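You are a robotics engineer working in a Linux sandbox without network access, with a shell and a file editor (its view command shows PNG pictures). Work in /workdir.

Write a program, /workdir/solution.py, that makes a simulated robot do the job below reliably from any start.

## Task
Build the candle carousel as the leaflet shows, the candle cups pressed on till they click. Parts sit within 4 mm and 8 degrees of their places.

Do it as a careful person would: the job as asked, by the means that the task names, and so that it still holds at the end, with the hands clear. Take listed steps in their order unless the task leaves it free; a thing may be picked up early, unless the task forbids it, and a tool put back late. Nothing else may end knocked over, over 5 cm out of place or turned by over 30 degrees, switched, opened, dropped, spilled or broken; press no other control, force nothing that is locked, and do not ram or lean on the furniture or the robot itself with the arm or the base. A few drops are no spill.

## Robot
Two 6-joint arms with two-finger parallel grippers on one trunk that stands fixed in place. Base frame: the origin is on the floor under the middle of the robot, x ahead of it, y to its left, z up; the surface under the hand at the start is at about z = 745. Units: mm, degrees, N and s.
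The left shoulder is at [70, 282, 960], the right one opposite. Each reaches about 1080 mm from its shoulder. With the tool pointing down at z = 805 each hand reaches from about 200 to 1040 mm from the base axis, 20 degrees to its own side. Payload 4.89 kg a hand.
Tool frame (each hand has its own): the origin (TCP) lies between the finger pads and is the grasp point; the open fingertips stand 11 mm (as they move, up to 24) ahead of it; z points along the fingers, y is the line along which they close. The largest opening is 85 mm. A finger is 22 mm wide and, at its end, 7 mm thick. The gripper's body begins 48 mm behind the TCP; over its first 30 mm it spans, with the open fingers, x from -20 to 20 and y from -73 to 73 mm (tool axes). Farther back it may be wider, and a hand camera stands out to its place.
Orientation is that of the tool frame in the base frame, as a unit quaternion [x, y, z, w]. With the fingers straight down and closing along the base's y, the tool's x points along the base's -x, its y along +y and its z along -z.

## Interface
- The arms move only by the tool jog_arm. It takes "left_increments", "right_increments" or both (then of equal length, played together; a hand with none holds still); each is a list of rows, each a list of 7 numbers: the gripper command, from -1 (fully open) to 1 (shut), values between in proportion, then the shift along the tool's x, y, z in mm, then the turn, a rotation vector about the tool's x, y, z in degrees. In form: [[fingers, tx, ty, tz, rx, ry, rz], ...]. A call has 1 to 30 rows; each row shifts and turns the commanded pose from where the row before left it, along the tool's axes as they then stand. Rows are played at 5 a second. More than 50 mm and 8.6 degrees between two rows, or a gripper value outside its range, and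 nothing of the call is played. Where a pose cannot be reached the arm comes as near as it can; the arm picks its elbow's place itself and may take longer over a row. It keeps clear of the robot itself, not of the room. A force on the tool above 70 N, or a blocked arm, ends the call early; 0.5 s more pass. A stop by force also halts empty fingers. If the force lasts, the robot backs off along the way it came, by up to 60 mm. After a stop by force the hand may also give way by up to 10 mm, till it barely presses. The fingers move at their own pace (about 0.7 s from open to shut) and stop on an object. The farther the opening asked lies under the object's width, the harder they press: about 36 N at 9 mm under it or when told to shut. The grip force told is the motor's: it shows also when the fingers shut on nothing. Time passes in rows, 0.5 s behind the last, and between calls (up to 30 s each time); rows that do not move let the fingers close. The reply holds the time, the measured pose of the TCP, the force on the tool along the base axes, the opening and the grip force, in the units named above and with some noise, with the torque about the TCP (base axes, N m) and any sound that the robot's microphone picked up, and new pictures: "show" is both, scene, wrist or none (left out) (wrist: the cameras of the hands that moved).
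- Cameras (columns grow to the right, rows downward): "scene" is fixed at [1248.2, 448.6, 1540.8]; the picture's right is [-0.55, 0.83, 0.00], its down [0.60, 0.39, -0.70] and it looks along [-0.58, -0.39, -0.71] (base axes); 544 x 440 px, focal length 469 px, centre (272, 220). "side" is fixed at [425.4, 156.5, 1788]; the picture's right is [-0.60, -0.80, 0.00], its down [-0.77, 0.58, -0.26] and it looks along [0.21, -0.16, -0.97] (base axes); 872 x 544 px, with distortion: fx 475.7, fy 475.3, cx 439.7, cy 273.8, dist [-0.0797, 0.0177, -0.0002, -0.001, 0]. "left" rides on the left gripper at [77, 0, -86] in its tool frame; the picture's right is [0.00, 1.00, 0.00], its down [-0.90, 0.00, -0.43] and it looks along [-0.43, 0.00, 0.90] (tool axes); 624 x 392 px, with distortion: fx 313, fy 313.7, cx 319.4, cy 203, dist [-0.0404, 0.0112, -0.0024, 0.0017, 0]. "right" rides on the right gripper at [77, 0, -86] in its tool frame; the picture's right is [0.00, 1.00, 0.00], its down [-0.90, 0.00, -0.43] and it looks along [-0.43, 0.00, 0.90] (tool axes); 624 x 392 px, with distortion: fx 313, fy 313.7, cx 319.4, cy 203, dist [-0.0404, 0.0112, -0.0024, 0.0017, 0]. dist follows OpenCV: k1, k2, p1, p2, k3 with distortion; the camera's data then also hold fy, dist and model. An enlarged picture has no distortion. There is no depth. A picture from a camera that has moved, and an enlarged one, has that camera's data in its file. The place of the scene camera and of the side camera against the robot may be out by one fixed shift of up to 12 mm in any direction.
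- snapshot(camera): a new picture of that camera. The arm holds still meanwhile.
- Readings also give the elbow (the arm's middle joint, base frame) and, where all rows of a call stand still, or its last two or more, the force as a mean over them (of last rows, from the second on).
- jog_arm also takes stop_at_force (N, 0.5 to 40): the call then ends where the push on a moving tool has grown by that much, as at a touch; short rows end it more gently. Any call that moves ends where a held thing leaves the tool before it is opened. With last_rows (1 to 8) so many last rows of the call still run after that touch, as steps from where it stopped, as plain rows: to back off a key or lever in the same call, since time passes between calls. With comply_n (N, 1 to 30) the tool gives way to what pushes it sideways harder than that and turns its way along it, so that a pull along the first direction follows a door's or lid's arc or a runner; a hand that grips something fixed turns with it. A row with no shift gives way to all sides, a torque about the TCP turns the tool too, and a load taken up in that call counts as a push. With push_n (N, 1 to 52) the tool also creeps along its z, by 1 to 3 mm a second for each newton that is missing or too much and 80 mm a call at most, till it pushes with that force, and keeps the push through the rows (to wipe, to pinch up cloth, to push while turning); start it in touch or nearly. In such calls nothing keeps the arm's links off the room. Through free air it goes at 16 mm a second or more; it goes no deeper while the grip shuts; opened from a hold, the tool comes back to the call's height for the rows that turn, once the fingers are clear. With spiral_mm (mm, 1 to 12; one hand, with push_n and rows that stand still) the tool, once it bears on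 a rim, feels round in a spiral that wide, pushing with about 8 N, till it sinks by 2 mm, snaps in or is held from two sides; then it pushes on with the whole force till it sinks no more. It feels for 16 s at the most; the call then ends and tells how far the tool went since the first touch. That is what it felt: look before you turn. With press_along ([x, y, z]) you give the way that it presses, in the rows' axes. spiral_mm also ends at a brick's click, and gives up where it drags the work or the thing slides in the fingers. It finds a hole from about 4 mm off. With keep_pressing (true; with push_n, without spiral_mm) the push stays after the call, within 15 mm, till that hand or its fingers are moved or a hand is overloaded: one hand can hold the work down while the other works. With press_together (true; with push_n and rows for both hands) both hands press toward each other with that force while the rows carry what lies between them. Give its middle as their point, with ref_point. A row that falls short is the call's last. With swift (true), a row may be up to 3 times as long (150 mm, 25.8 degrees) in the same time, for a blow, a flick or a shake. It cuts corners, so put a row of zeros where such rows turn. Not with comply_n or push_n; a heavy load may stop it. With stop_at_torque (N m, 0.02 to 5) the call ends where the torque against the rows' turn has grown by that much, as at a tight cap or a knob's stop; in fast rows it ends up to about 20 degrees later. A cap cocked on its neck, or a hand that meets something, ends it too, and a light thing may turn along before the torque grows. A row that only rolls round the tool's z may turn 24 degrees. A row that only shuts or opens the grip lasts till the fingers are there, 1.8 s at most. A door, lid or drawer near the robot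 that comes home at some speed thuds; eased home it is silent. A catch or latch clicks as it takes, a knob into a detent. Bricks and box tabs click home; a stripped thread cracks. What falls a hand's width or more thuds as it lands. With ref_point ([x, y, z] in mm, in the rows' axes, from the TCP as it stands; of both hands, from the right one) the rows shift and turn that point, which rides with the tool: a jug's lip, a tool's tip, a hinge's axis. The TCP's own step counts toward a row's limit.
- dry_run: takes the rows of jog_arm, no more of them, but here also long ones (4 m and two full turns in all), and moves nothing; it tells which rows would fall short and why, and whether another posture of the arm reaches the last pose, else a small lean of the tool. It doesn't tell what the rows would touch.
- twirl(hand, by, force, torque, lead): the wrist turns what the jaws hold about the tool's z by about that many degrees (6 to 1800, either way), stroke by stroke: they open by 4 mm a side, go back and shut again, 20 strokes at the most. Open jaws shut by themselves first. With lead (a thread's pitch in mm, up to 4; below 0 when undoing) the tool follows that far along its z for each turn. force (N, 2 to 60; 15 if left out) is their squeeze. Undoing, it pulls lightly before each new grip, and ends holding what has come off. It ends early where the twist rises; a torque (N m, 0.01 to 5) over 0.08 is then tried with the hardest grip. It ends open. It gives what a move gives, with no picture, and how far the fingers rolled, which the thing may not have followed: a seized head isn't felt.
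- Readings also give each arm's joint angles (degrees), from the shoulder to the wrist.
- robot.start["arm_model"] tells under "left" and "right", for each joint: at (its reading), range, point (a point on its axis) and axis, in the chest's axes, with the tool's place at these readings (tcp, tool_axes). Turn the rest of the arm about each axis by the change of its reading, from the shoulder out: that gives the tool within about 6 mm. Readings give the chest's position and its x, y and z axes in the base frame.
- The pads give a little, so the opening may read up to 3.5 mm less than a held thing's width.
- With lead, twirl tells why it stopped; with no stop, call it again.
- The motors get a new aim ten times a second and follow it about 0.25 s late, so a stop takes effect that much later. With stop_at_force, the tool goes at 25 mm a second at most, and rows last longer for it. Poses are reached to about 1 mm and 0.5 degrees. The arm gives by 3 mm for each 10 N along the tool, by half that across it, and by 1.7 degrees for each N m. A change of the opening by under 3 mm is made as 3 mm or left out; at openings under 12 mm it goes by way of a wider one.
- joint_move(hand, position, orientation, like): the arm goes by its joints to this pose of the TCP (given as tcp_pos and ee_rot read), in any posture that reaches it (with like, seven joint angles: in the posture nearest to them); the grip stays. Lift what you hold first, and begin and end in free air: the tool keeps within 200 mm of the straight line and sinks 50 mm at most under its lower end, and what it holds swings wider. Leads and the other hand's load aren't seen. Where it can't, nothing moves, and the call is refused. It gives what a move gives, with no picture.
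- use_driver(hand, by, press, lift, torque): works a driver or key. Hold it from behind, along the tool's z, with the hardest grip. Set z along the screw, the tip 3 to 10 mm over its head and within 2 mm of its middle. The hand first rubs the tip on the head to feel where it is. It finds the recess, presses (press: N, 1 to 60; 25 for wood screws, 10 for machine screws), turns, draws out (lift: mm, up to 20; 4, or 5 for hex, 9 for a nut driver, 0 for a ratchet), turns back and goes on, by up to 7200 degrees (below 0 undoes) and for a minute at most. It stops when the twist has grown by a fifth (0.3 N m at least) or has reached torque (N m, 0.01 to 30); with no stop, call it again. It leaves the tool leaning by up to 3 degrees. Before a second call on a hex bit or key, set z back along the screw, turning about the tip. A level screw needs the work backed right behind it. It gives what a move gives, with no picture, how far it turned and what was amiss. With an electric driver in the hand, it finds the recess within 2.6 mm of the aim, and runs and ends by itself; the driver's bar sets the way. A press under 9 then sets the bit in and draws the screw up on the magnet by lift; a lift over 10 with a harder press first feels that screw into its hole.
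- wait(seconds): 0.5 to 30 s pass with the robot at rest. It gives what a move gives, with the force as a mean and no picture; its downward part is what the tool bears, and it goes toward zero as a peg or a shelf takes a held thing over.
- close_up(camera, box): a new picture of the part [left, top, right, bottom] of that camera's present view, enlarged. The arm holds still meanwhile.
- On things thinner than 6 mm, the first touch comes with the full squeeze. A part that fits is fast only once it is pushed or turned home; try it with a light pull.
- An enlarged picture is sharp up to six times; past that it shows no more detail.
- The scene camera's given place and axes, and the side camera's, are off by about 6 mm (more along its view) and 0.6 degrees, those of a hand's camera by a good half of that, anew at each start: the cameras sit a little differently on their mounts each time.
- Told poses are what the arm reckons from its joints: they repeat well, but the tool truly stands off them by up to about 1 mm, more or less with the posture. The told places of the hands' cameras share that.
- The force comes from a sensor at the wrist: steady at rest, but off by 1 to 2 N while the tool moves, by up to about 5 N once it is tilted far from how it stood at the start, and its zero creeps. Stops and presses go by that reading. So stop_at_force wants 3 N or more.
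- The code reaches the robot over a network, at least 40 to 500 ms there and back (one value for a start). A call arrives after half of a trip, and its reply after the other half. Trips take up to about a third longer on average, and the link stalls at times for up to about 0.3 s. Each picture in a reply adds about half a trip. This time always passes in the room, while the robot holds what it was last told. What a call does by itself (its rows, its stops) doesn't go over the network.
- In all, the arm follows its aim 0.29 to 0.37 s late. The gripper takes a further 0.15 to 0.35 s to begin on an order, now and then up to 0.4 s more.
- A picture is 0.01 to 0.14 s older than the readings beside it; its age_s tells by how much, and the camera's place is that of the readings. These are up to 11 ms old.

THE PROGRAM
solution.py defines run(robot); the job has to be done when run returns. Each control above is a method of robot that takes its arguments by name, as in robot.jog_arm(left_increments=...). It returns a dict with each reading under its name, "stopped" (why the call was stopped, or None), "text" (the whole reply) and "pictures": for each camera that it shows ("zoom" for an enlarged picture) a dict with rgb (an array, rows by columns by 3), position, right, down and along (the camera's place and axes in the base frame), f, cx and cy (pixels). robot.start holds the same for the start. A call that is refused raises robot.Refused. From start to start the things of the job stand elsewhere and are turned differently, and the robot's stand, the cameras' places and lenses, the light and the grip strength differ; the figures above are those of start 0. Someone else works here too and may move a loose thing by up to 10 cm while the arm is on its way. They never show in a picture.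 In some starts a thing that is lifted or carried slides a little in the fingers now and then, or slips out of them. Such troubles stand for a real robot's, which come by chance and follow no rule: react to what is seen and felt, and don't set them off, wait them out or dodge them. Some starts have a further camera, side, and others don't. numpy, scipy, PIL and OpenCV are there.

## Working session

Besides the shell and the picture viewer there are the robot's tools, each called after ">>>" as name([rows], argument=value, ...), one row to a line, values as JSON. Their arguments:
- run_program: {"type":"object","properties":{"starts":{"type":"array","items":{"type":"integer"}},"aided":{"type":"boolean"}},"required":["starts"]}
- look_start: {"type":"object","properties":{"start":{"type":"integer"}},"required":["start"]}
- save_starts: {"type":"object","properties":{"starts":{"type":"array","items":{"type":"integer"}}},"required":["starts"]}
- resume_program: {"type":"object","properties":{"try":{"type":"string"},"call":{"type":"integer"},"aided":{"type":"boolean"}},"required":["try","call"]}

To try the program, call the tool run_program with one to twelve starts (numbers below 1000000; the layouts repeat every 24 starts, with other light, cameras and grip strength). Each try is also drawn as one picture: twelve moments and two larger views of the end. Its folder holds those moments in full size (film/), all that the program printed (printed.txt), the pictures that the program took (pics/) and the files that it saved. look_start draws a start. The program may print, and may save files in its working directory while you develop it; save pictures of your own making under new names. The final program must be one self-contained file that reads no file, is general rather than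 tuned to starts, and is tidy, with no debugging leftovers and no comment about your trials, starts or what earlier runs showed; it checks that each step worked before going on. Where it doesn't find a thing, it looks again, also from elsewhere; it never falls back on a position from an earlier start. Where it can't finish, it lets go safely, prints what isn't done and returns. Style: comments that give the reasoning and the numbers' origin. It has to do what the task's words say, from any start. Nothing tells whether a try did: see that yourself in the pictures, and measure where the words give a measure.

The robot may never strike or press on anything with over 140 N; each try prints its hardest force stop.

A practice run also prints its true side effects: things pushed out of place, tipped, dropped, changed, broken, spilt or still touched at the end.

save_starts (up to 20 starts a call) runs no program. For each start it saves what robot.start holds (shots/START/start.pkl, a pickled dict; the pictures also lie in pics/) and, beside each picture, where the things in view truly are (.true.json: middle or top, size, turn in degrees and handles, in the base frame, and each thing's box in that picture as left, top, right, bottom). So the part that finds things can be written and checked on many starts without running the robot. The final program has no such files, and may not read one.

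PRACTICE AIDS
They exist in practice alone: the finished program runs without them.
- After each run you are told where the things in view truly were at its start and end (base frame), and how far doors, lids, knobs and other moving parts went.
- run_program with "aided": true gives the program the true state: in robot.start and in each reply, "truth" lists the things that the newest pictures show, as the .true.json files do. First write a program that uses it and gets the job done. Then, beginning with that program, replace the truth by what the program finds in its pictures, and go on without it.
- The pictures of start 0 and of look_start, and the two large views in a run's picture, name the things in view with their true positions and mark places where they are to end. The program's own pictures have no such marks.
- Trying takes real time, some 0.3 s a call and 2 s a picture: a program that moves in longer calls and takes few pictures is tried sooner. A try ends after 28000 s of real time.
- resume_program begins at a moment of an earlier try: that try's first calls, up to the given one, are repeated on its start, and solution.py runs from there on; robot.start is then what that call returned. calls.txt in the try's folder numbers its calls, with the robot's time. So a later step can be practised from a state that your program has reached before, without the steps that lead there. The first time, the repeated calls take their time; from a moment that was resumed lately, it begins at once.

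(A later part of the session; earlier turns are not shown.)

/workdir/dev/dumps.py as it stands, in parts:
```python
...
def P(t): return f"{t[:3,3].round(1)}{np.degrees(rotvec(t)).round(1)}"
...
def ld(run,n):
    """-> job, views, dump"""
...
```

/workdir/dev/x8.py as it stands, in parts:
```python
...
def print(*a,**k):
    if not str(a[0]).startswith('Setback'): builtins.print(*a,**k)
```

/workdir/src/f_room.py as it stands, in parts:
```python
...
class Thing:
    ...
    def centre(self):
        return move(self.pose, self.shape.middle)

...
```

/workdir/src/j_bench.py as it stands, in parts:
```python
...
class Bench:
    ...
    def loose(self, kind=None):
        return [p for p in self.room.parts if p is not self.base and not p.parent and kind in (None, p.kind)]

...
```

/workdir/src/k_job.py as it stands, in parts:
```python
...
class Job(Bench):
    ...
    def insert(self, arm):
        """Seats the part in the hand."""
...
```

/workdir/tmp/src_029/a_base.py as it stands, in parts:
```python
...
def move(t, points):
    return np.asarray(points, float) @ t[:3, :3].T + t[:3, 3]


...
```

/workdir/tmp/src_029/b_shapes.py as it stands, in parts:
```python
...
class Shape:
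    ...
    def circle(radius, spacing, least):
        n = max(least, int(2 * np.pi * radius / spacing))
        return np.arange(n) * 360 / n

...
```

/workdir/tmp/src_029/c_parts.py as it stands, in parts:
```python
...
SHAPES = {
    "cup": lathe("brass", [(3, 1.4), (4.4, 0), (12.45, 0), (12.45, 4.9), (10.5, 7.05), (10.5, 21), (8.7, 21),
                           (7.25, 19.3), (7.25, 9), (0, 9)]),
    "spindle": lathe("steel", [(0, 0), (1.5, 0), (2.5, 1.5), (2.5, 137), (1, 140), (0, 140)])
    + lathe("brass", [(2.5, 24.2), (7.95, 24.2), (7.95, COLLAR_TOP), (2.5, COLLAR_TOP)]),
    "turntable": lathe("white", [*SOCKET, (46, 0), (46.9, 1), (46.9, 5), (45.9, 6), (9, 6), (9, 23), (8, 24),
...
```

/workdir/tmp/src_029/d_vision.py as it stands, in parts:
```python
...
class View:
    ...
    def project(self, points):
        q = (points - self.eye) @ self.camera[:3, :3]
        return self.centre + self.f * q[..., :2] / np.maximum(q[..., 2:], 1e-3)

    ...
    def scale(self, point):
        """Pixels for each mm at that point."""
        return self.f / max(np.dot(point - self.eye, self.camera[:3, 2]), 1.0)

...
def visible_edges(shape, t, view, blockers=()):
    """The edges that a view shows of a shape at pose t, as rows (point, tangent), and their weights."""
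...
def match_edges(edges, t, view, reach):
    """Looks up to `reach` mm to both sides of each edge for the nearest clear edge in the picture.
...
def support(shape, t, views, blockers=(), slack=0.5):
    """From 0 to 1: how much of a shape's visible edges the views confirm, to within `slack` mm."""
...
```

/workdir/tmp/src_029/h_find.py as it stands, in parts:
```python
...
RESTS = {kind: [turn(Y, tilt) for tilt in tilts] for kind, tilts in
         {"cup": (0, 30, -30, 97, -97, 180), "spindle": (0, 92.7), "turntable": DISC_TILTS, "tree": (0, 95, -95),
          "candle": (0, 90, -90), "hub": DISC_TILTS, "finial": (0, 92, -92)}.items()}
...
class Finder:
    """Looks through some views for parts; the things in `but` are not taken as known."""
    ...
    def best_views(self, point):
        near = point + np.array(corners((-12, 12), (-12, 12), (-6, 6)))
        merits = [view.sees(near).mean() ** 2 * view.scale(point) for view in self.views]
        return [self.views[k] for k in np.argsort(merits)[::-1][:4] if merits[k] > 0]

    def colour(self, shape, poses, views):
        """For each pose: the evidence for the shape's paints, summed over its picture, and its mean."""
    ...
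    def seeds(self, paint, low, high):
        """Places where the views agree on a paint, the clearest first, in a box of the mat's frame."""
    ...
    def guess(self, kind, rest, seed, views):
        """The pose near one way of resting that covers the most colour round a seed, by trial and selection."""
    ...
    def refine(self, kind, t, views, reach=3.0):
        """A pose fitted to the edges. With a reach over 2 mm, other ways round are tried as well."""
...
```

View /workdir/tmp/a.png

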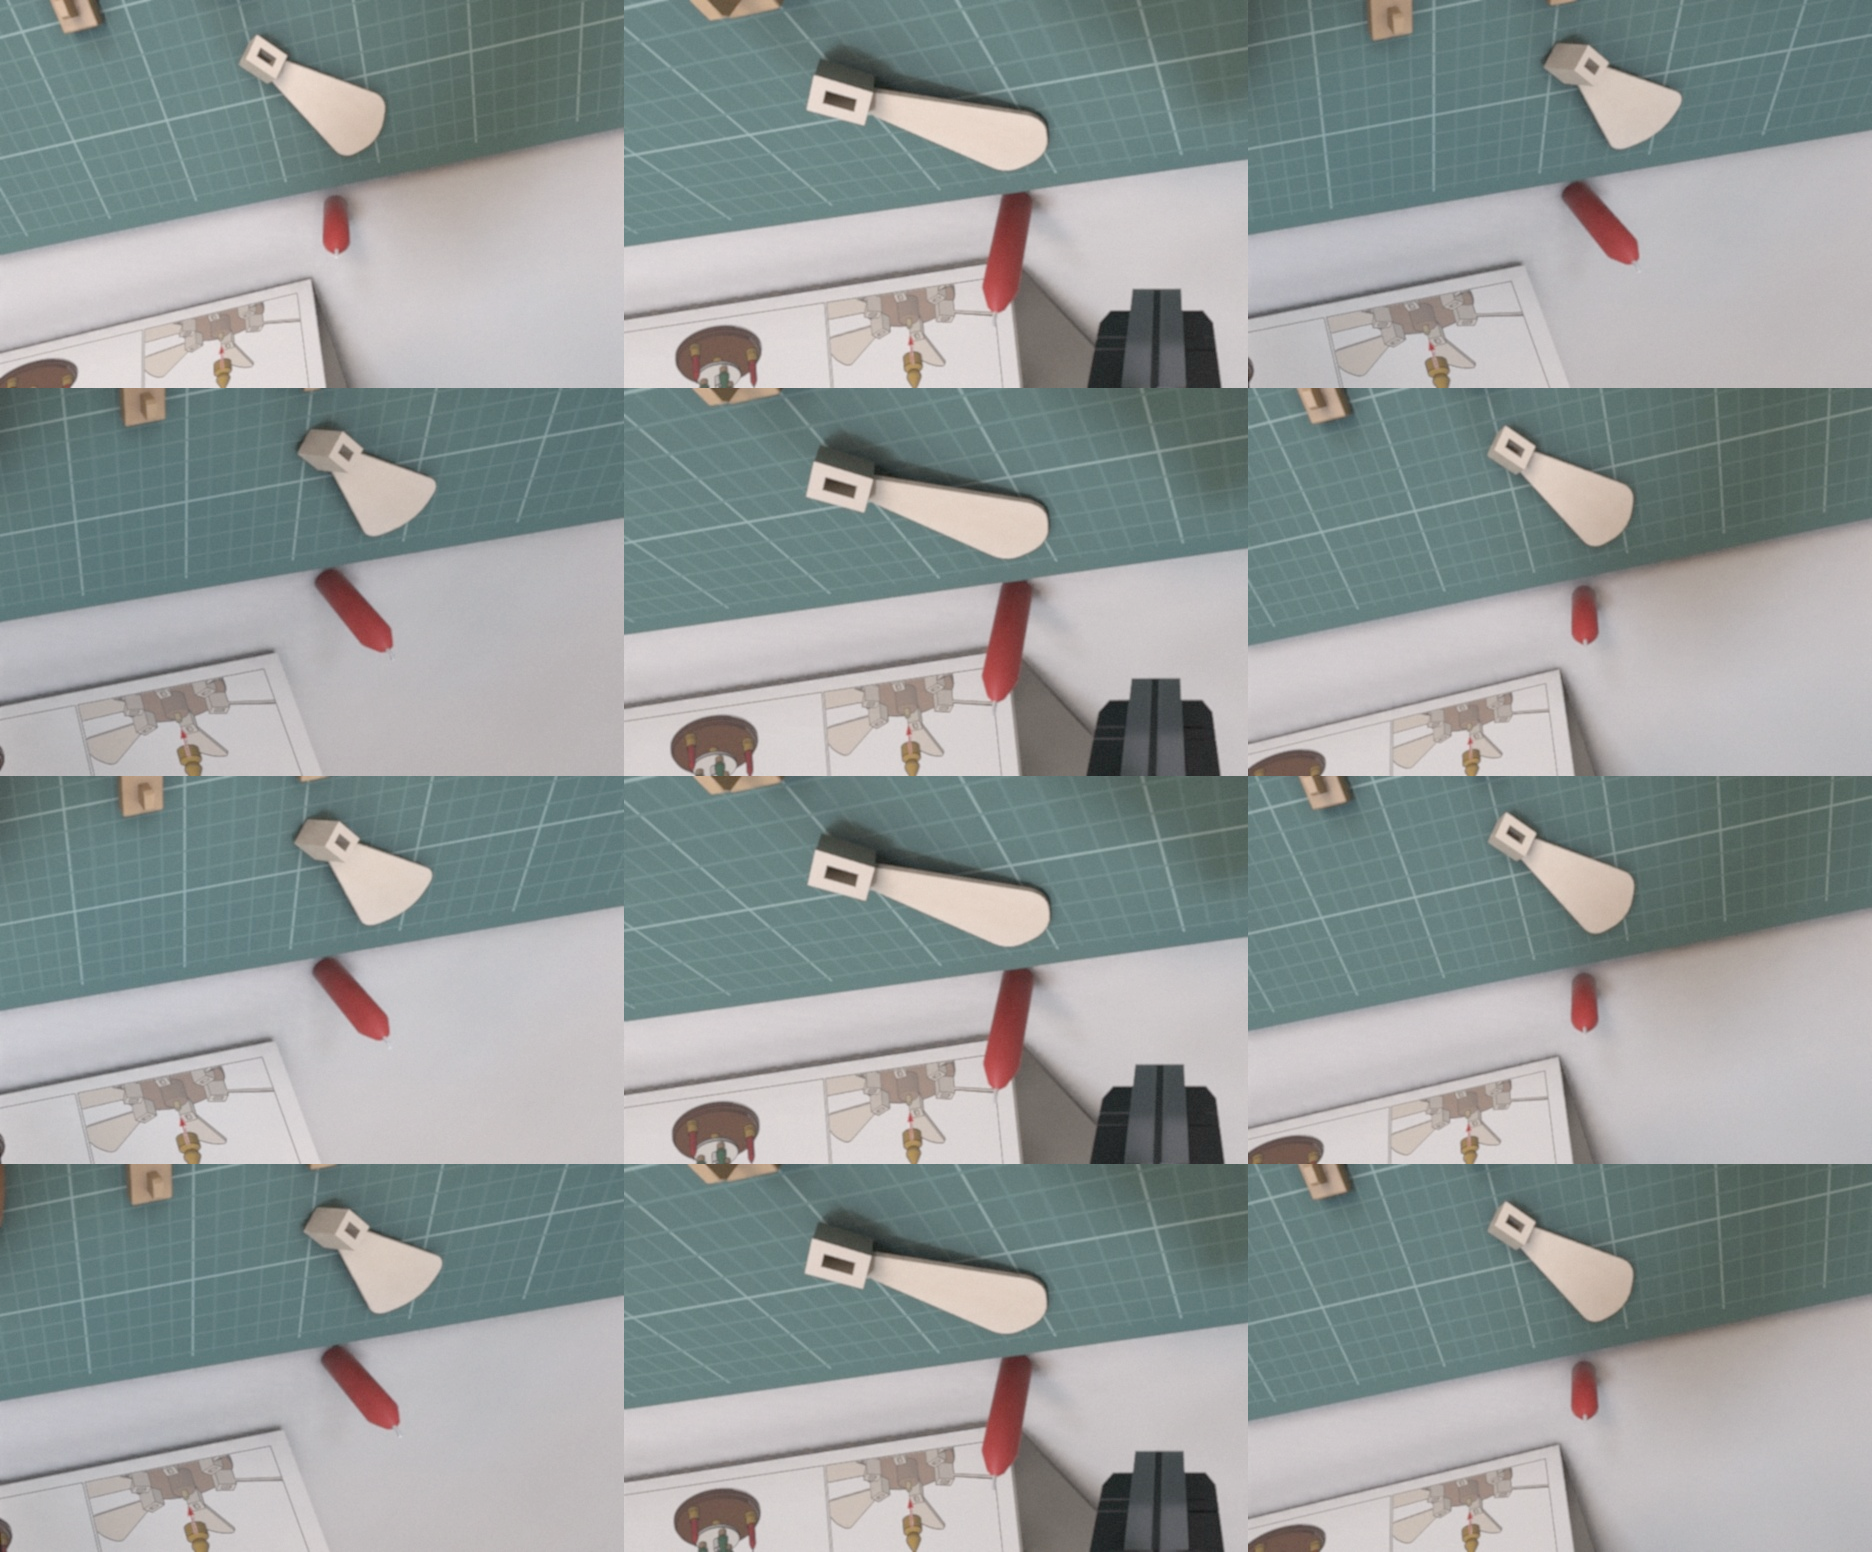

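```bash
cd /workdir && export OMP_NUM_THREADS=1 OPENBLAS_NUM_THREADS=1 && cat src/d_vision.py; cat > /tmp/a.py <<'E'
import sys; sys.path.insert(0,'/workdir/dev')
from dumps import *
for run,n in (('031_start1355',49),('031_start1355',58),('031_start1355',69),('031_start1355',1),('031_start1364',1)):
    j,views,D=ld(run,n)
    if n==1:
        f=Finder(j.room,views); 
    f=Finder(j.room,views)
    print(run,n)
    for seed in list(itertools.islice(f.seeds('red',D['low'],D['high']),7)):
        if seed[0]<930: continue
        vs=f.best_views(seed)
        print(' seed',seed.round(),len(vs))
        for rest in RESTS['candle']:
            t=f.guess('candle',rest,seed,vs)
            s=f.refine('candle',t,vs)
            print('   ',P(t),'cover %.2f'%f.colour(SHAPES['candle'],t[None],vs)[1][0],'->',P(s.pose),'%.2f %.2f'%(s.edges,s.colour))
E
cd dev && python3 /tmp/a.py
```

```text
# ---------------------------------------------------------------------------------------------
# Pictures, and fitting a shape to the edges in them.
# ---------------------------------------------------------------------------------------------

def sample(image, uv):
    """The image at any array of (column, row) places; zero outside."""
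    flat = uv.reshape(-1, 2).astype(np.float32)
    count = len(flat)
    flat = np.vstack([flat, np.zeros((256 - count % 256, 2), np.float32)]).reshape(-1, 256, 2)
    values = cv2.remap(image, flat, None, cv2.INTER_LINEAR)
    return values.reshape(-1, *image.shape[2:])[:count].reshape(*uv.shape[:-1], *image.shape[2:])


def tones(rgb):
    """Lightness, red against green and blue against green, as logarithms: shade changes only the first."""
    r, g, b = cv2.split(np.log(rgb.astype(np.float32) + 12))
    return cv2.merge([(r + g + b) / 3, r - g, b - g])


def hidden(points, eye, blockers):
    """Which points have one of these shapes, each at its pose, between them and the eye."""
    rays = unit(points - eye)
    covered = np.zeros(len(points), bool)
    for shape, t in blockers:
        middle = move(t, shape.middle) - eye
        near = ~covered & (middle @ middle - (rays @ middle) ** 2 < (shape.radius + 1) ** 2)
        if near.any():
            back = inv(t)
            covered[near] = shape.hides(move(back, points[near]), move(back, eye), 0.5)
    return covered


class View:
    """An enlarged (so undistorted) picture. The camera's pose has x to the right, y down and z ahead."""

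    def __init__(self, picture, mount=np.eye(4)):
        axes = np.column_stack([picture["right"], picture["down"], picture["along"]])
        self.told = pose(Rotation.from_matrix(axes).as_matrix(), picture["position"])
        self.camera = self.told @ mount
        self.f, self.centre = picture["f"], np.array([picture["cx"], picture["cy"]])
        self.rgb = picture["rgb"]
        self.size = np.array(self.rgb.shape[1::-1])
        self.tool, self.blockers = None, []  # for a hand camera: the tool's pose, and the fingers with their load
        self.tint = np.zeros(3)  # the mat's tones, as this camera gives them

    @property
    def eye(self):
        return self.camera[:3, 3]

    def project(self, points):
        q = (points - self.eye) @ self.camera[:3, :3]
        return self.centre + self.f * q[..., :2] / np.maximum(q[..., 2:], 1e-3)

    def rays(self, uv):
        xy = (uv - self.centre) / self.f
        return np.concatenate([xy, np.ones_like(xy[..., :1])], -1) @ self.camera[:3, :3].T

    def at_height(self, uv, z):
        rays = self.rays(np.asarray(uv, float))
        return self.eye + rays * ((z - self.eye[2]) / rays[..., 2:])

    def scale(self, point):
        """Pixels for each mm at that point."""
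        return self.f / max(np.dot(point - self.eye, self.camera[:3, 2]), 1.0)

    def sees(self, points, blockers=()):
        """Which points lie in the picture with nothing known in front of them."""
        uv = self.project(points)
        seen = np.all((uv > 2) & (uv < self.size - 3), 1)
        seen[seen] = ~hidden(points[seen], self.eye, [*self.blockers, *blockers])
        return seen

    @functools.lru_cache(16)
    def slope(self, level):
        """Gradients by column and by row, at a blur of about 2 ** level pixels.

        Lightness counts for less than hue, which plays down shadows and the mat's grid. A step
        of 1 in a tone gives a peak of about 1 at every level.
        """
        image = self.rgb.astype(np.float32)
        for _ in range(level):
            image = cv2.pyrDown(image)
        image = tones(cv2.GaussianBlur(image, (0, 0), 1.0)) * np.float32([0.8, 1.2, 1.2])
        return [cv2.Sobel(image, -1, dx, 1 - dx, scale=0.42) for dx in (1, 0)]

    def edge_strength(self, uv, normals, level):
        """From 0 to 1: how clear an edge runs across these normals at these places."""
        gx, gy = (sample(g, uv / 2 ** level) for g in self.slope(level))
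        nx, ny = normals[..., :1], normals[..., 1:]
        strength = np.maximum(norm(gx * nx + gy * ny) - 1.2 * norm(gy * nx - gx * ny), 0)
        return strength / (strength + 0.1)


def visible_edges(shape, t, view, blockers=()):
    """The edges that a view shows of a shape at pose t, as rows (point, tangent), and their weights."""
    eye = move(inv(t), view.eye)
    points, tangents, weights = shape.showing(eye)
    index = np.flatnonzero(view.sees(move(t, points), blockers))
    index = index[::len(index) // 800 + 1]
    index = index[~shape.hides(points[index], eye)]
    return np.c_[points, tangents][index], weights[index]


def match_edges(edges, t, view, reach):
    """Looks up to `reach` mm to both sides of each edge for the nearest clear edge in the picture.

    Gives the points, the direction in space in which each was looked for, how far off the edge
    was found (mm) and how clear it is (0 to 1).
    """
    points, tangents = move(t, edges[:, :3]), edges[:, 3:6] @ t[:3, :3].T
    across = unit(np.cross(points - view.eye, tangents))
    uv = view.project(points)
    run = unit(view.project(points + 0.1 * tangents) - uv)
    normals = run[:, ::-1] * [1, -1]
    rate = np.sum((view.project(points + across) - uv) * normals, 1)
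    normals, rate = normals * np.sign(rate)[:, None], np.abs(rate) + 1e-6
    span = max(reach * np.median(rate), 3.0)
    level = int(np.clip(np.log2(span / 6), 0, 3))
    steps = np.linspace(-span, span, 25)
    strength = view.edge_strength(uv[:, None] + steps[:, None] * normals[:, None], normals[:, None], level)
    before, here, after = strength[:, :-2], strength[:, 1:-1], strength[:, 2:]
    merit = np.where((here >= before) & (here > after), here, 0) * np.exp(-2 * (steps[1:-1] / span) ** 2)
    rows, best = np.arange(len(uv)), merit.argmax(1)
    a, b, c = before[rows, best], here[rows, best], after[rows, best]
    found = steps[best + 1] + span / 12 * np.clip(0.5 * (c - a) / np.maximum(2 * b - a - c, 1e-6), -0.5, 0.5)
    return points, across, found / rate, np.where(merit[rows, best] > 0, b, 0)


def edge_terms(edges, weights, t, view, reach, pivot):
    """One view's normal equations for a shift of the shape and a turn about the pivot.

    The errors of neighbouring edge points go together, so a view counts as 25 separate
    measurements at most, each good to 0.15 mm or 0.7 pixels, or less in the coarse rounds.
    """
    if len(edges) < 6:
        return np.zeros((6, 6)), np.zeros(6)
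    points, across, miss, clear = match_edges(edges, t, view, reach)
    noise = max(0.15, 0.7 / view.scale(pivot))
    w = weights * clear ** 2 / (1 + (miss / max(reach / 3, noise)) ** 2)
    w *= min(25 / weights.sum(), 0.3) / max(noise, reach / 8) ** 2
    rows = np.c_[across, np.cross(points - pivot, across)]
    return rows.T @ (rows * w[:, None]), rows.T @ (w * miss)


def belief(shifts, turns, axes=np.eye(4)):
    """The information matrix of a pose that is known to so many mm along, and degrees about, some axes."""
    rot = np.kron(np.eye(2), axes[:3, :3])
    spread = np.r_[np.broadcast_to(shifts, 3), np.radians(np.broadcast_to(turns, 3))]
    return rot @ np.diag(spread ** -2.0) @ rot.T


def fit(shape, guess, views, prior, reach=3.0, blockers=(), pivot=None, start=None):
    """The pose that lays a shape's edges on those in the views; prior tells how sure the guess is."""
    pivot = shape.middle if pivot is None else pivot
    t = guess if start is None else start
    while True:
        showing = [visible_edges(shape, t, view, blockers) for view in views]
        for _ in range(3):
            point = move(t, pivot)
            info, pull = prior.copy(), prior @ offset(guess, t, pivot)
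            for view, (edges, weights) in zip(views, showing):
                h, g = edge_terms(edges, weights, t, view, reach, point)
                info, pull = info + h, pull + g
            t = nudged(t, np.linalg.solve(info, pull), point)
        if reach < 0.7:
            return t
        reach *= 0.6


def support(shape, t, views, blockers=(), slack=0.5):
    """From 0 to 1: how much of a shape's visible edges the views confirm, to within `slack` mm."""
    total = confirmed = 0.0
    for view in views:
        edges, weights = visible_edges(shape, t, view, blockers)
        if len(edges) >= 6:
            within = max(slack, 1.2 / view.scale(move(t, shape.middle)))
            _, _, miss, clear = match_edges(edges, t, view, 2 * within)
            confirmed += np.sum(weights * np.minimum(clear / 0.6, 1) * np.exp(-(miss / within) ** 4))
            total += weights.sum()
    return confirmed / max(total, 10.0)
031_start1355 49
 seed [954. 231. 769.] 3
    [954.  233.5 744.5][-0.4 -4.5 66.2] cover 0.54 -> [954.1 232.3 743.6][-0.5 -0.8 70.3] 0.38 0.50
    [941.2 223.7 759.1][-25.9  86.6  25.6] cover 0.29 -> [942.3 225.  757.2][-28.3  79.8  23.1] 0.22 0.27
    [993.6 258.9 755.1][ 31.3 -84.3  23.1] cover 0.31 -> [994.1 259.9 751.5][ 29.8 -81.8  23.1] 0.25 0.31
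 seed [969. 228. 751.] 3
    [955.3 232.4 744.5][ -3.2  -3.7 105.7] cover 0.55 -> [954.1 232.1 743.5][ -1.   -0.3 101.6] 0.37 0.50
    [1000.7  222.3  756.1][-121.5   15.7  122.4] cover 0.32 -> [999.4 223.6 755.9][-120.7   14.2  125.7] 0.17 0.30
    [992.4 259.5 751.6][ 29.4 -81.3  26.1] cover 0.32 -> [994.1 260.2 751.6][ 30.  -85.2  24.7] 0.24 0.30
031_start1355 58
 seed [954. 231. 769.] 3
    [955.1 233.5 744.6][-0.1 -5.5 56.6] cover 0.56 -> [953.8 232.3 744.1][-0.4 -0.9 62.1] 0.37 0.51
    [940.6 224.7 759.6][-26.4  86.6  23.8] cover 0.30 -> [944.  226.2 755.5][-28.3  79.   23.1] 0.23 0.26
    [993.3 260.3 754.1][ 30.4 -84.1  27.6] cover 0.31 -> [993.8 260.1 752.4][ 28.4 -84.   25.9] 0.25 0.31
 seed [969. 228. 751.] 3
    [954.5 231.9 744.4][-1.7 -3.5 88.5] cover 0.54 -> [954.1 232.1 743.9][-0.9 -0.9 71.6] 0.40 0.51
    [940.4 223.7 759.1][-24.5  86.3  25.9] cover 0.29 -> [942.3 224.8 757.9][-28.3  79.8  23.7] 0.22 0.27
    [993.2 260.  751.7][ 27.3 -82.7  30.5] cover 0.31 -> [993.8 260.2 752.3][ 26.1 -84.7  28.6] 0.25 0.31
031_start1355 69
 seed [954. 231. 769.] 3
    [954.9 232.9 744.5][ 0.  -4.8 43.4] cover 0.57 -> [953.9 232.2 743.9][-0.2 -0.8 47.8] 0.37 0.51
    [941.3 223.6 760.5][-28.1  86.4  25.6] cover 0.30 -> [942.3 225.  757.4][-28.5  78.9  22.6] 0.23 0.27
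    [992.5 259.2 751.1][ 27.3 -81.9  28. ] cover 0.32 -> [993.9 260.2 752.7][ 28.4 -86.5  26.8] 0.24 0.30
 seed [966. 225. 751.] 3
    [955.5 232.  744.8][-2.1 -4.7 80.8] cover 0.56 -> [953.9 232.2 743.9][-0.5 -0.7 84.7] 0.38 0.50
    [940.6 223.9 759.8][-26.1  85.9  25.4] cover 0.30 -> [942.1 225.1 757.5][-27.7  79.3  23.4] 0.23 0.27
    [992.4 259.8 753.1][ 33.1 -80.3  23.6] cover 0.32 -> [993.9 260.2 752.3][ 31.8 -80.6  22.4] 0.26 0.31
031_start1355 1
 seed [951. 234. 779.] 4
    [954.  231.9 744.4][-2.3 -2.4 58.5] cover 0.50 -> [954.  232.1 744.2][-0.8 -0.9 51.1] 0.34 0.48
    [996.8 212.5 765.1][-113.6   29.9  117.1] cover 0.37 -> [998.2 216.7 764.9][-121.3   25.2  117. ] 0.21 0.34
    [999.2 219.7 773.8][ -4.8 -97.1 -16.3] cover 0.35 -> [999.2 219.2 776.6][  -6.  -100.4  -17. ] 0.20 0.36
 seed [963. 231. 751.] 4
    [954.7 232.3 744.5][-2.2 -4.3 56.6] cover 0.50 -> [954.  232.4 744.6][-0.4 -1.2 73.6] 0.33 0.47
    [1001.6  212.3  750.9][-111.1   24.1  119. ] cover 0.34 -> [999.9 215.3 751.9][-111.6   20.8  122. ] 0.24 0.34
    [987.4 265.7 754.6][ 35.4 -76.5  34.8] cover 0.29 -> [988.7 266.6 753.8][ 33.7 -75.6  35.1] 0.19 0.28
031_start1364 1
 seed [952. -45. 752.] 4
    [949.8 -44.5 746.1][ 10.4 -14.  144.6] cover 0.34 -> [949.  -44.7 746.2][ 11.6 -12.8 144.7] 0.21 0.34
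    [1001.8  -47.1  753.1][-124.4   11.3  128.1] cover 0.57 -> [999.9 -48.6 751.6][-121.2   11.6  130.7] 0.34 0.53
    [1001.5  -40.9  753.6][  5.3 -87.7   2.4] cover 0.59 -> [1001.   -41.2  757.3][  3.7 -92.5   3.1] 0.34 0.58
 seed [967. -45. 752.] 4
    [949.3 -44.1 746.5][ 15.7 -15.9 151.9] cover 0.38 -> [948.7 -44.7 746.3][ 16.9 -14.6 152.1] 0.22 0.37
    [1001.   -48.1  755.2][-125.3   10.   124.1] cover 0.56 -> [1000.8  -48.7  755.9][-126.2   10.   123.9] 0.33 0.55
    [1001.7  -39.8  753.8][  7.7 -88.4   2.5] cover 0.59 -> [1001.1  -41.1  757.7][  6.2 -93.1   0.9] 0.34 0.58
 seed [979. -36. 752.] 4
    [952.1 -45.9 746. ][ 3.5 12.1 48.4] cover 0.34 -> [948.6 -46.4 745.5][ 4.9 14.9 48.2] 0.24 0.33
    [1000.9  -47.6  753.5][-123.5   10.7  129.2] cover 0.56 -> [999.8 -48.6 751.6][-121.    11.4  130.7] 0.34 0.53
    [1001.3  -39.1  755.4][  9.6 -90.1   2.7] cover 0.59 -> [1001.1  -39.8  760.2][  9.4 -96.3   1.3] 0.37 0.59
```

```bash
cd /workdir && export OMP_NUM_THREADS=1 OPENBLAS_NUM_THREADS=1 && cat src/c_parts.py; cat > /tmp/a.py <<'E'
import sys; sys.path.insert(0,'/workdir/dev')
from dumps import *
ims=[]
for run,n,seed,r in (('031_start1355',49,[954,231,769],0),('031_start1364',1,[967,-45,752],2),('031_start1364',77,[967,-45,752],1)):
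    j,views,D=ld(run,n)
    f=Finder(j.room,views,j.loose('candle')); seed=np.array(seed,float)
    vs=f.best_views(seed)
    sh=SHAPES['candle']
    s=max((f.refine('candle',f.guess('candle',rest,seed,vs),vs) for rest in RESTS['candle']),key=lambda s:s.score); t=s.pose
    print(run,n,P(t),s.edges)
    for v in vs[:4]:
        e,w=visible_edges(sh,t,v,f.known)
        within=max(.5,1.2/v.scale(s.centre))
        pts,across,miss,clear=match_edges(e,t,v,2*within)
        out=np.sign(np.sum(across*(pts-move(t,e[:,:3]*[0,0,1])),1))
        side=(e[:,2]>3)&(e[:,2]<45)
        print('  scale %.2f within %.2f n %d  w side %.1f all %.1f  outward miss px %s clear %s sup %.2f'%(v.scale(s.centre),within,len(e),w[side].sum(),w.sum(),np.percentile((miss*out)[side]*v.scale(s.centre),[15,50,85]).round(2),np.percentile(clear[side],[15,50,85]).round(2),support(sh,t,[v],f.known)))
        c=v.project(s.centre[None])[0];k=4;R=50 if v.scale(s.centre)<2.5 else 130;k=200/R
        M=np.array([[k,0,200-k*c[0]],[0,k,200-k*c[1]]]);im=cv2.warpAffine(v.rgb[...,::-1].copy(),M,(400,400))
        for p in v.project(pts): cv2.circle(im,tuple(int(x) for x in (M@np.r_[p,1]).round()),1,(0,255,0),-1)
        ims.append(im)
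    while len(ims)%4: ims.append(ims[0]*0)
cv2.imwrite('/workdir/tmp/a.png',np.vstack([np.hstack(ims[i:i+4]) for i in range(0,len(ims),4)]))
E
cd dev && python3 /tmp/a.py
```

```text
# ---------------------------------------------------------------------------------------------
# The kit, the workplace and the gripper. Sizes were measured in enlarged pictures. A part's
# origin is the middle of its underside, as it sits in the carousel, with z up.
# ---------------------------------------------------------------------------------------------

def peg(colour, radius, foot, top):
    return lathe(colour, [(0, foot), (radius, foot), (radius, top - 1), (radius - 1, top), (0, top)])


def tab(foot):
    """The flat peg that takes a vane: 7.5 x 4 mm, 12 high, tapered at the top."""
    return hull("wood", corners((-3.75, 3.75), (-2, 2), (foot, foot + 10))
                + corners((-2.9, 2.9), (-1.2, 1.2), [foot + 11.6]))


def make_vane():
    """A block with an upright slot, and a blade along x that is pitched by 28 degrees."""
    block = box("beige", (-7.55, 7.55), (-5.55, 5.55), (0, 15))
    mouths = []
    for z, normal, x, y in ((15, Z, 4.05, 2.1), (0, -Z, 4.8, 2.9)):  # The lower mouth has a lead-in.
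        rim = np.array([(x, y, z), (-x, y, z), (-x, -y, z), (x, -y, z)])
        mouths += [edge_rows(along(a, b, 1.0), unit(b - a), normal, normal, 1)
                   for a, b in zip(rim, np.roll(rim, 1, 0))]
    block = Shape(block.solids, block.coats, np.vstack([block.edges, *mouths]), block.skin, block.paint)
    outline = [(7.55, 5.2), (53.9, 17), (56.8, 16.7), (59.3, 15.1), (63.2, 8.9), (65.2, 2.9)]
    blade = hull("beige", [p for x, y in outline for p in corners([x], (-y, y), (-0.85, 0.85))])
    return block + blade.placed(shift(8 * Z) @ turn(X, 28))


PIN_CIRCLE, PEG_CIRCLE, TAB_CIRCLE = 74.0, 33.0, 37.0
BASE_TOP, BUSH_TOP, COLLAR_TOP = 17.9, 39.8, 27.3
SOCKET = [(2.6, 1.4), (4, 0)]  # The chamfered mouth of the hole that goes over a 5 mm peg.

BASE = join([
    lathe("brown", [(0, 0), (93, 0), (93, 10.7), (88, 13.4), (88, BASE_TOP), (0, BASE_TOP)], 3),
    lathe("brass", [(0, BASE_TOP), (8.95, BASE_TOP), (8.95, 38.8), (7.95, BUSH_TOP), (4.1, BUSH_TOP),
                    (2.7, 38.4), (2.7, BASE_TOP)]),
    around(peg("brass", 2.92, BASE_TOP, 23.8), PIN_CIRCLE, 3)])

SHAPES = {
    "cup": lathe("brass", [(3, 1.4), (4.4, 0), (12.45, 0), (12.45, 4.9), (10.5, 7.05), (10.5, 21), (8.7, 21),
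                           (7.25, 19.3), (7.25, 9), (0, 9)]),
    "spindle": lathe("steel", [(0, 0), (1.5, 0), (2.5, 1.5), (2.5, 137), (1, 140), (0, 140)])
    + lathe("brass", [(2.5, 24.2), (7.95, 24.2), (7.95, COLLAR_TOP), (2.5, COLLAR_TOP)]),
    "turntable": lathe("white", [*SOCKET, (46, 0), (46.9, 1), (46.9, 5), (45.9, 6), (9, 6), (9, 23), (8, 24),
                                 (2.6, 24), (2.6, 2)], 2) + around(peg("wood", 2.4, 6, 14.9), PEG_CIRCLE, 3),
    "tree": lathe("wood", [*SOCKET, (8.5, 0), (8.5, 12), (0, 12)])
    + lathe("green", [(8.5, 12), (10.9, 12), (10.9, 20), (8, 24.3), (9.7, 24.9), (5.2, 34.1), (7.1, 34.9),
                      (0.55, 49), (0, 49)]),
    "candle": lathe("red", [(0, 0), (5.9, 0), (6.95, 1.1), (6.95, 45.9), (2.95, 54.9), (0.8, 56), (0, 56)])
    + lathe("white", [(0, 56), (0.8, 56), (0.8, 61.8), (0, 61.8)]),
    "hub": join([lathe("brown", [*SOCKET, (45, 0), (45.85, 0.9), (45.85, 5), (44.9, 6), (9.9, 6), (9.9, 23.5),
                                 (9.4, 24), (2.4, 24)], 2),
                 peg("brass", 2.4, 24, 32), around(tab(6), TAB_CIRCLE, 6)]),
    "vane": make_vane(),
    "finial": lathe("brass", [*SOCKET, (8.3, 0), (9, 0.7), (9, 11), (4.65, 14.1), (7.25, 19.2), (0.55, 32), (0, 32)]),
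}

KIT = {"cup": 3, "spindle": 1, "turntable": 1, "tree": 3, "candle": 3, "hub": 1, "vane": 6, "finial": 1}
PEG_PERIOD = {"turntable": 120, "hub": 60}

RING = lathe("wood", [(7.3, 0), (14.2, 0), (14.2, 10), (8.3, 10), (7.3, 9), (7.3, 0)])
STAND = box("wood", (-9, 9), (-8, 8), (0, 10)) + tab(10)
HOLDER = lathe("wood", [(0, 0), (9.5, 0), (9.5, 18), (4, 18), (4, 0)])

# The workplace, in the frame of the cutting mat: the origin is the middle of its top, x points away
# from the robot. The empty stands and rings are fixed to the mat; the table stands between two walls.
MAT_THICKNESS = 9.0
TABLE_HEIGHT = 745.0
BASE_ON_MAT = shift([20, 0, 0])
MAT = box("teal", (-150, 150), (-420, 420), (-MAT_THICKNESS, 0), 6)
FIXTURES = ([(RING, shift([-35, y, 0])) for y in (135, 185, 235)]
            + [(STAND, shift([45, side * y, 0])) for side in (-1, 1) for y in (150, 220, 290)]
            + [(HOLDER, shift([-25, -135, 0]))])
TABLE = box("white", (-195, 700), (-590, 570), (-50, -MAT_THICKNESS), 100)
WALLS = join([box("white", (-1500, 900), (-900, -582), (-800, 1200), 200),
              box("white", (-420, 900), (558, 900), (-800, 1200), 200),
              box("white", (-1500, -420), (650, 900), (-800, 1200), 200)])


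def fingertip(opening):
    """How far the fingertips stand ahead of the TCP; they swing on links 57.2 mm long."""
    return -33 + np.sqrt(57.2 ** 2 - (opening / 2 - 5.5) ** 2)


PAD = box("black", (-11, 11), (0, 7.5), (-38, 0), 3)
FINGER = join([PAD, hull("black", corners((-7.5, 7.5), [7.5], (-2, -38)) + corners((-7.5, 7.5), [14], (-6, -38)), 3)])
PALM = join([box("black", (-19.5, 19.5), (-42, 42), (-100, -48), 6),
             lathe("black", [(0, -200), (40, -200), (40, -95), (0, -95)], 8),
             box("black", (66, 98), (-16, 16), (-119, -82), 6),  # the camera
             box("black", (35, 70), (-10, 10), (-122, -95), 6),  # its stalk
             box("black", (-57, -28), (-22, 22), (-123, -84), 6)])


@functools.lru_cache(None)
def fingers(opening):
    """Both fingers with their links, in the tool's frame."""
    y, z = opening / 2, fingertip(opening)
    links = [(y, z - 38), (y + 17, z - 35), (y + 33, z - 44), (y + 33, z - 52),
             (65 + opening / 12, -68 - opening / 4), (58, -80 - opening / 6), (8, -60)]
    side = FINGER.placed(shift([0, y, z])) + hull("black", [(x, *p) for p in links for x in (-19.5, 19.5)], 4)
    return side + side.placed(turn(Z, 180))


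@functools.lru_cache(None)
def gripper(opening):
    return fingers(opening) + PALM
031_start1355 49 [954.1 232.3 743.6][-0.5 -0.8 66.2] 0.38731421934654553
  scale 2.44 within 0.50 n 152  w side 56.0 all 140.5  outward miss px [-1.73 -1.35 -0.97] clear [0.85 0.9  0.91] sup 0.35
  scale 2.12 within 0.56 n 139  w side 56.0 all 130.0  outward miss px [-1.79 -1.28 -1.08] clear [0.86 0.89 0.91] sup 0.39
  scale 1.93 within 0.62 n 147  w side 56.0 all 136.0  outward miss px [-1.77 -1.39 -0.86] clear [0.82 0.89 0.91] sup 0.43
031_start1364 1 [1001.2  -42.   761.8][  3.1 -98.7   2.4] 0.4063446024001565
  scale 1.83 within 0.66 n 155  w side 56.0 all 141.0  outward miss px [-0.46  0.36  1.52] clear [0.04 0.83 0.91] sup 0.45
  scale 1.70 within 0.71 n 155  w side 56.0 all 140.5  outward miss px [-2.14 -0.53  1.12] clear [0.   0.79 0.9 ] sup 0.35
  scale 1.46 within 0.82 n 154  w side 56.0 all 140.5  outward miss px [-1.45 -0.28  0.47] clear [0.09 0.87 0.92] sup 0.42
  scale 1.45 within 0.83 n 154  w side 56.0 all 140.0  outward miss px [-1.82 -0.17  0.71] clear [0.08 0.85 0.91] sup 0.40
031_start1364 77 [1000.4  -40.1  752.7][  3.8 -86.4   4.1] 0.38438858312529983
  scale 3.54 within 0.50 n 145  w side 56.0 all 135.0  outward miss px [-3.34 -0.71  3.21] clear [0.   0.85 0.89] sup 0.32
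  scale 3.49 within 0.50 n 141  w side 56.0 all 132.0  outward miss px [-0.78 -0.45  0.13] clear [0.83 0.85 0.9 ] sup 0.63
  scale 3.46 within 0.50 n 152  w side 56.0 all 140.0  outward miss px [-3.27 -0.38  2.33] clear [0.   0.31 0.65] sup 0.21
```

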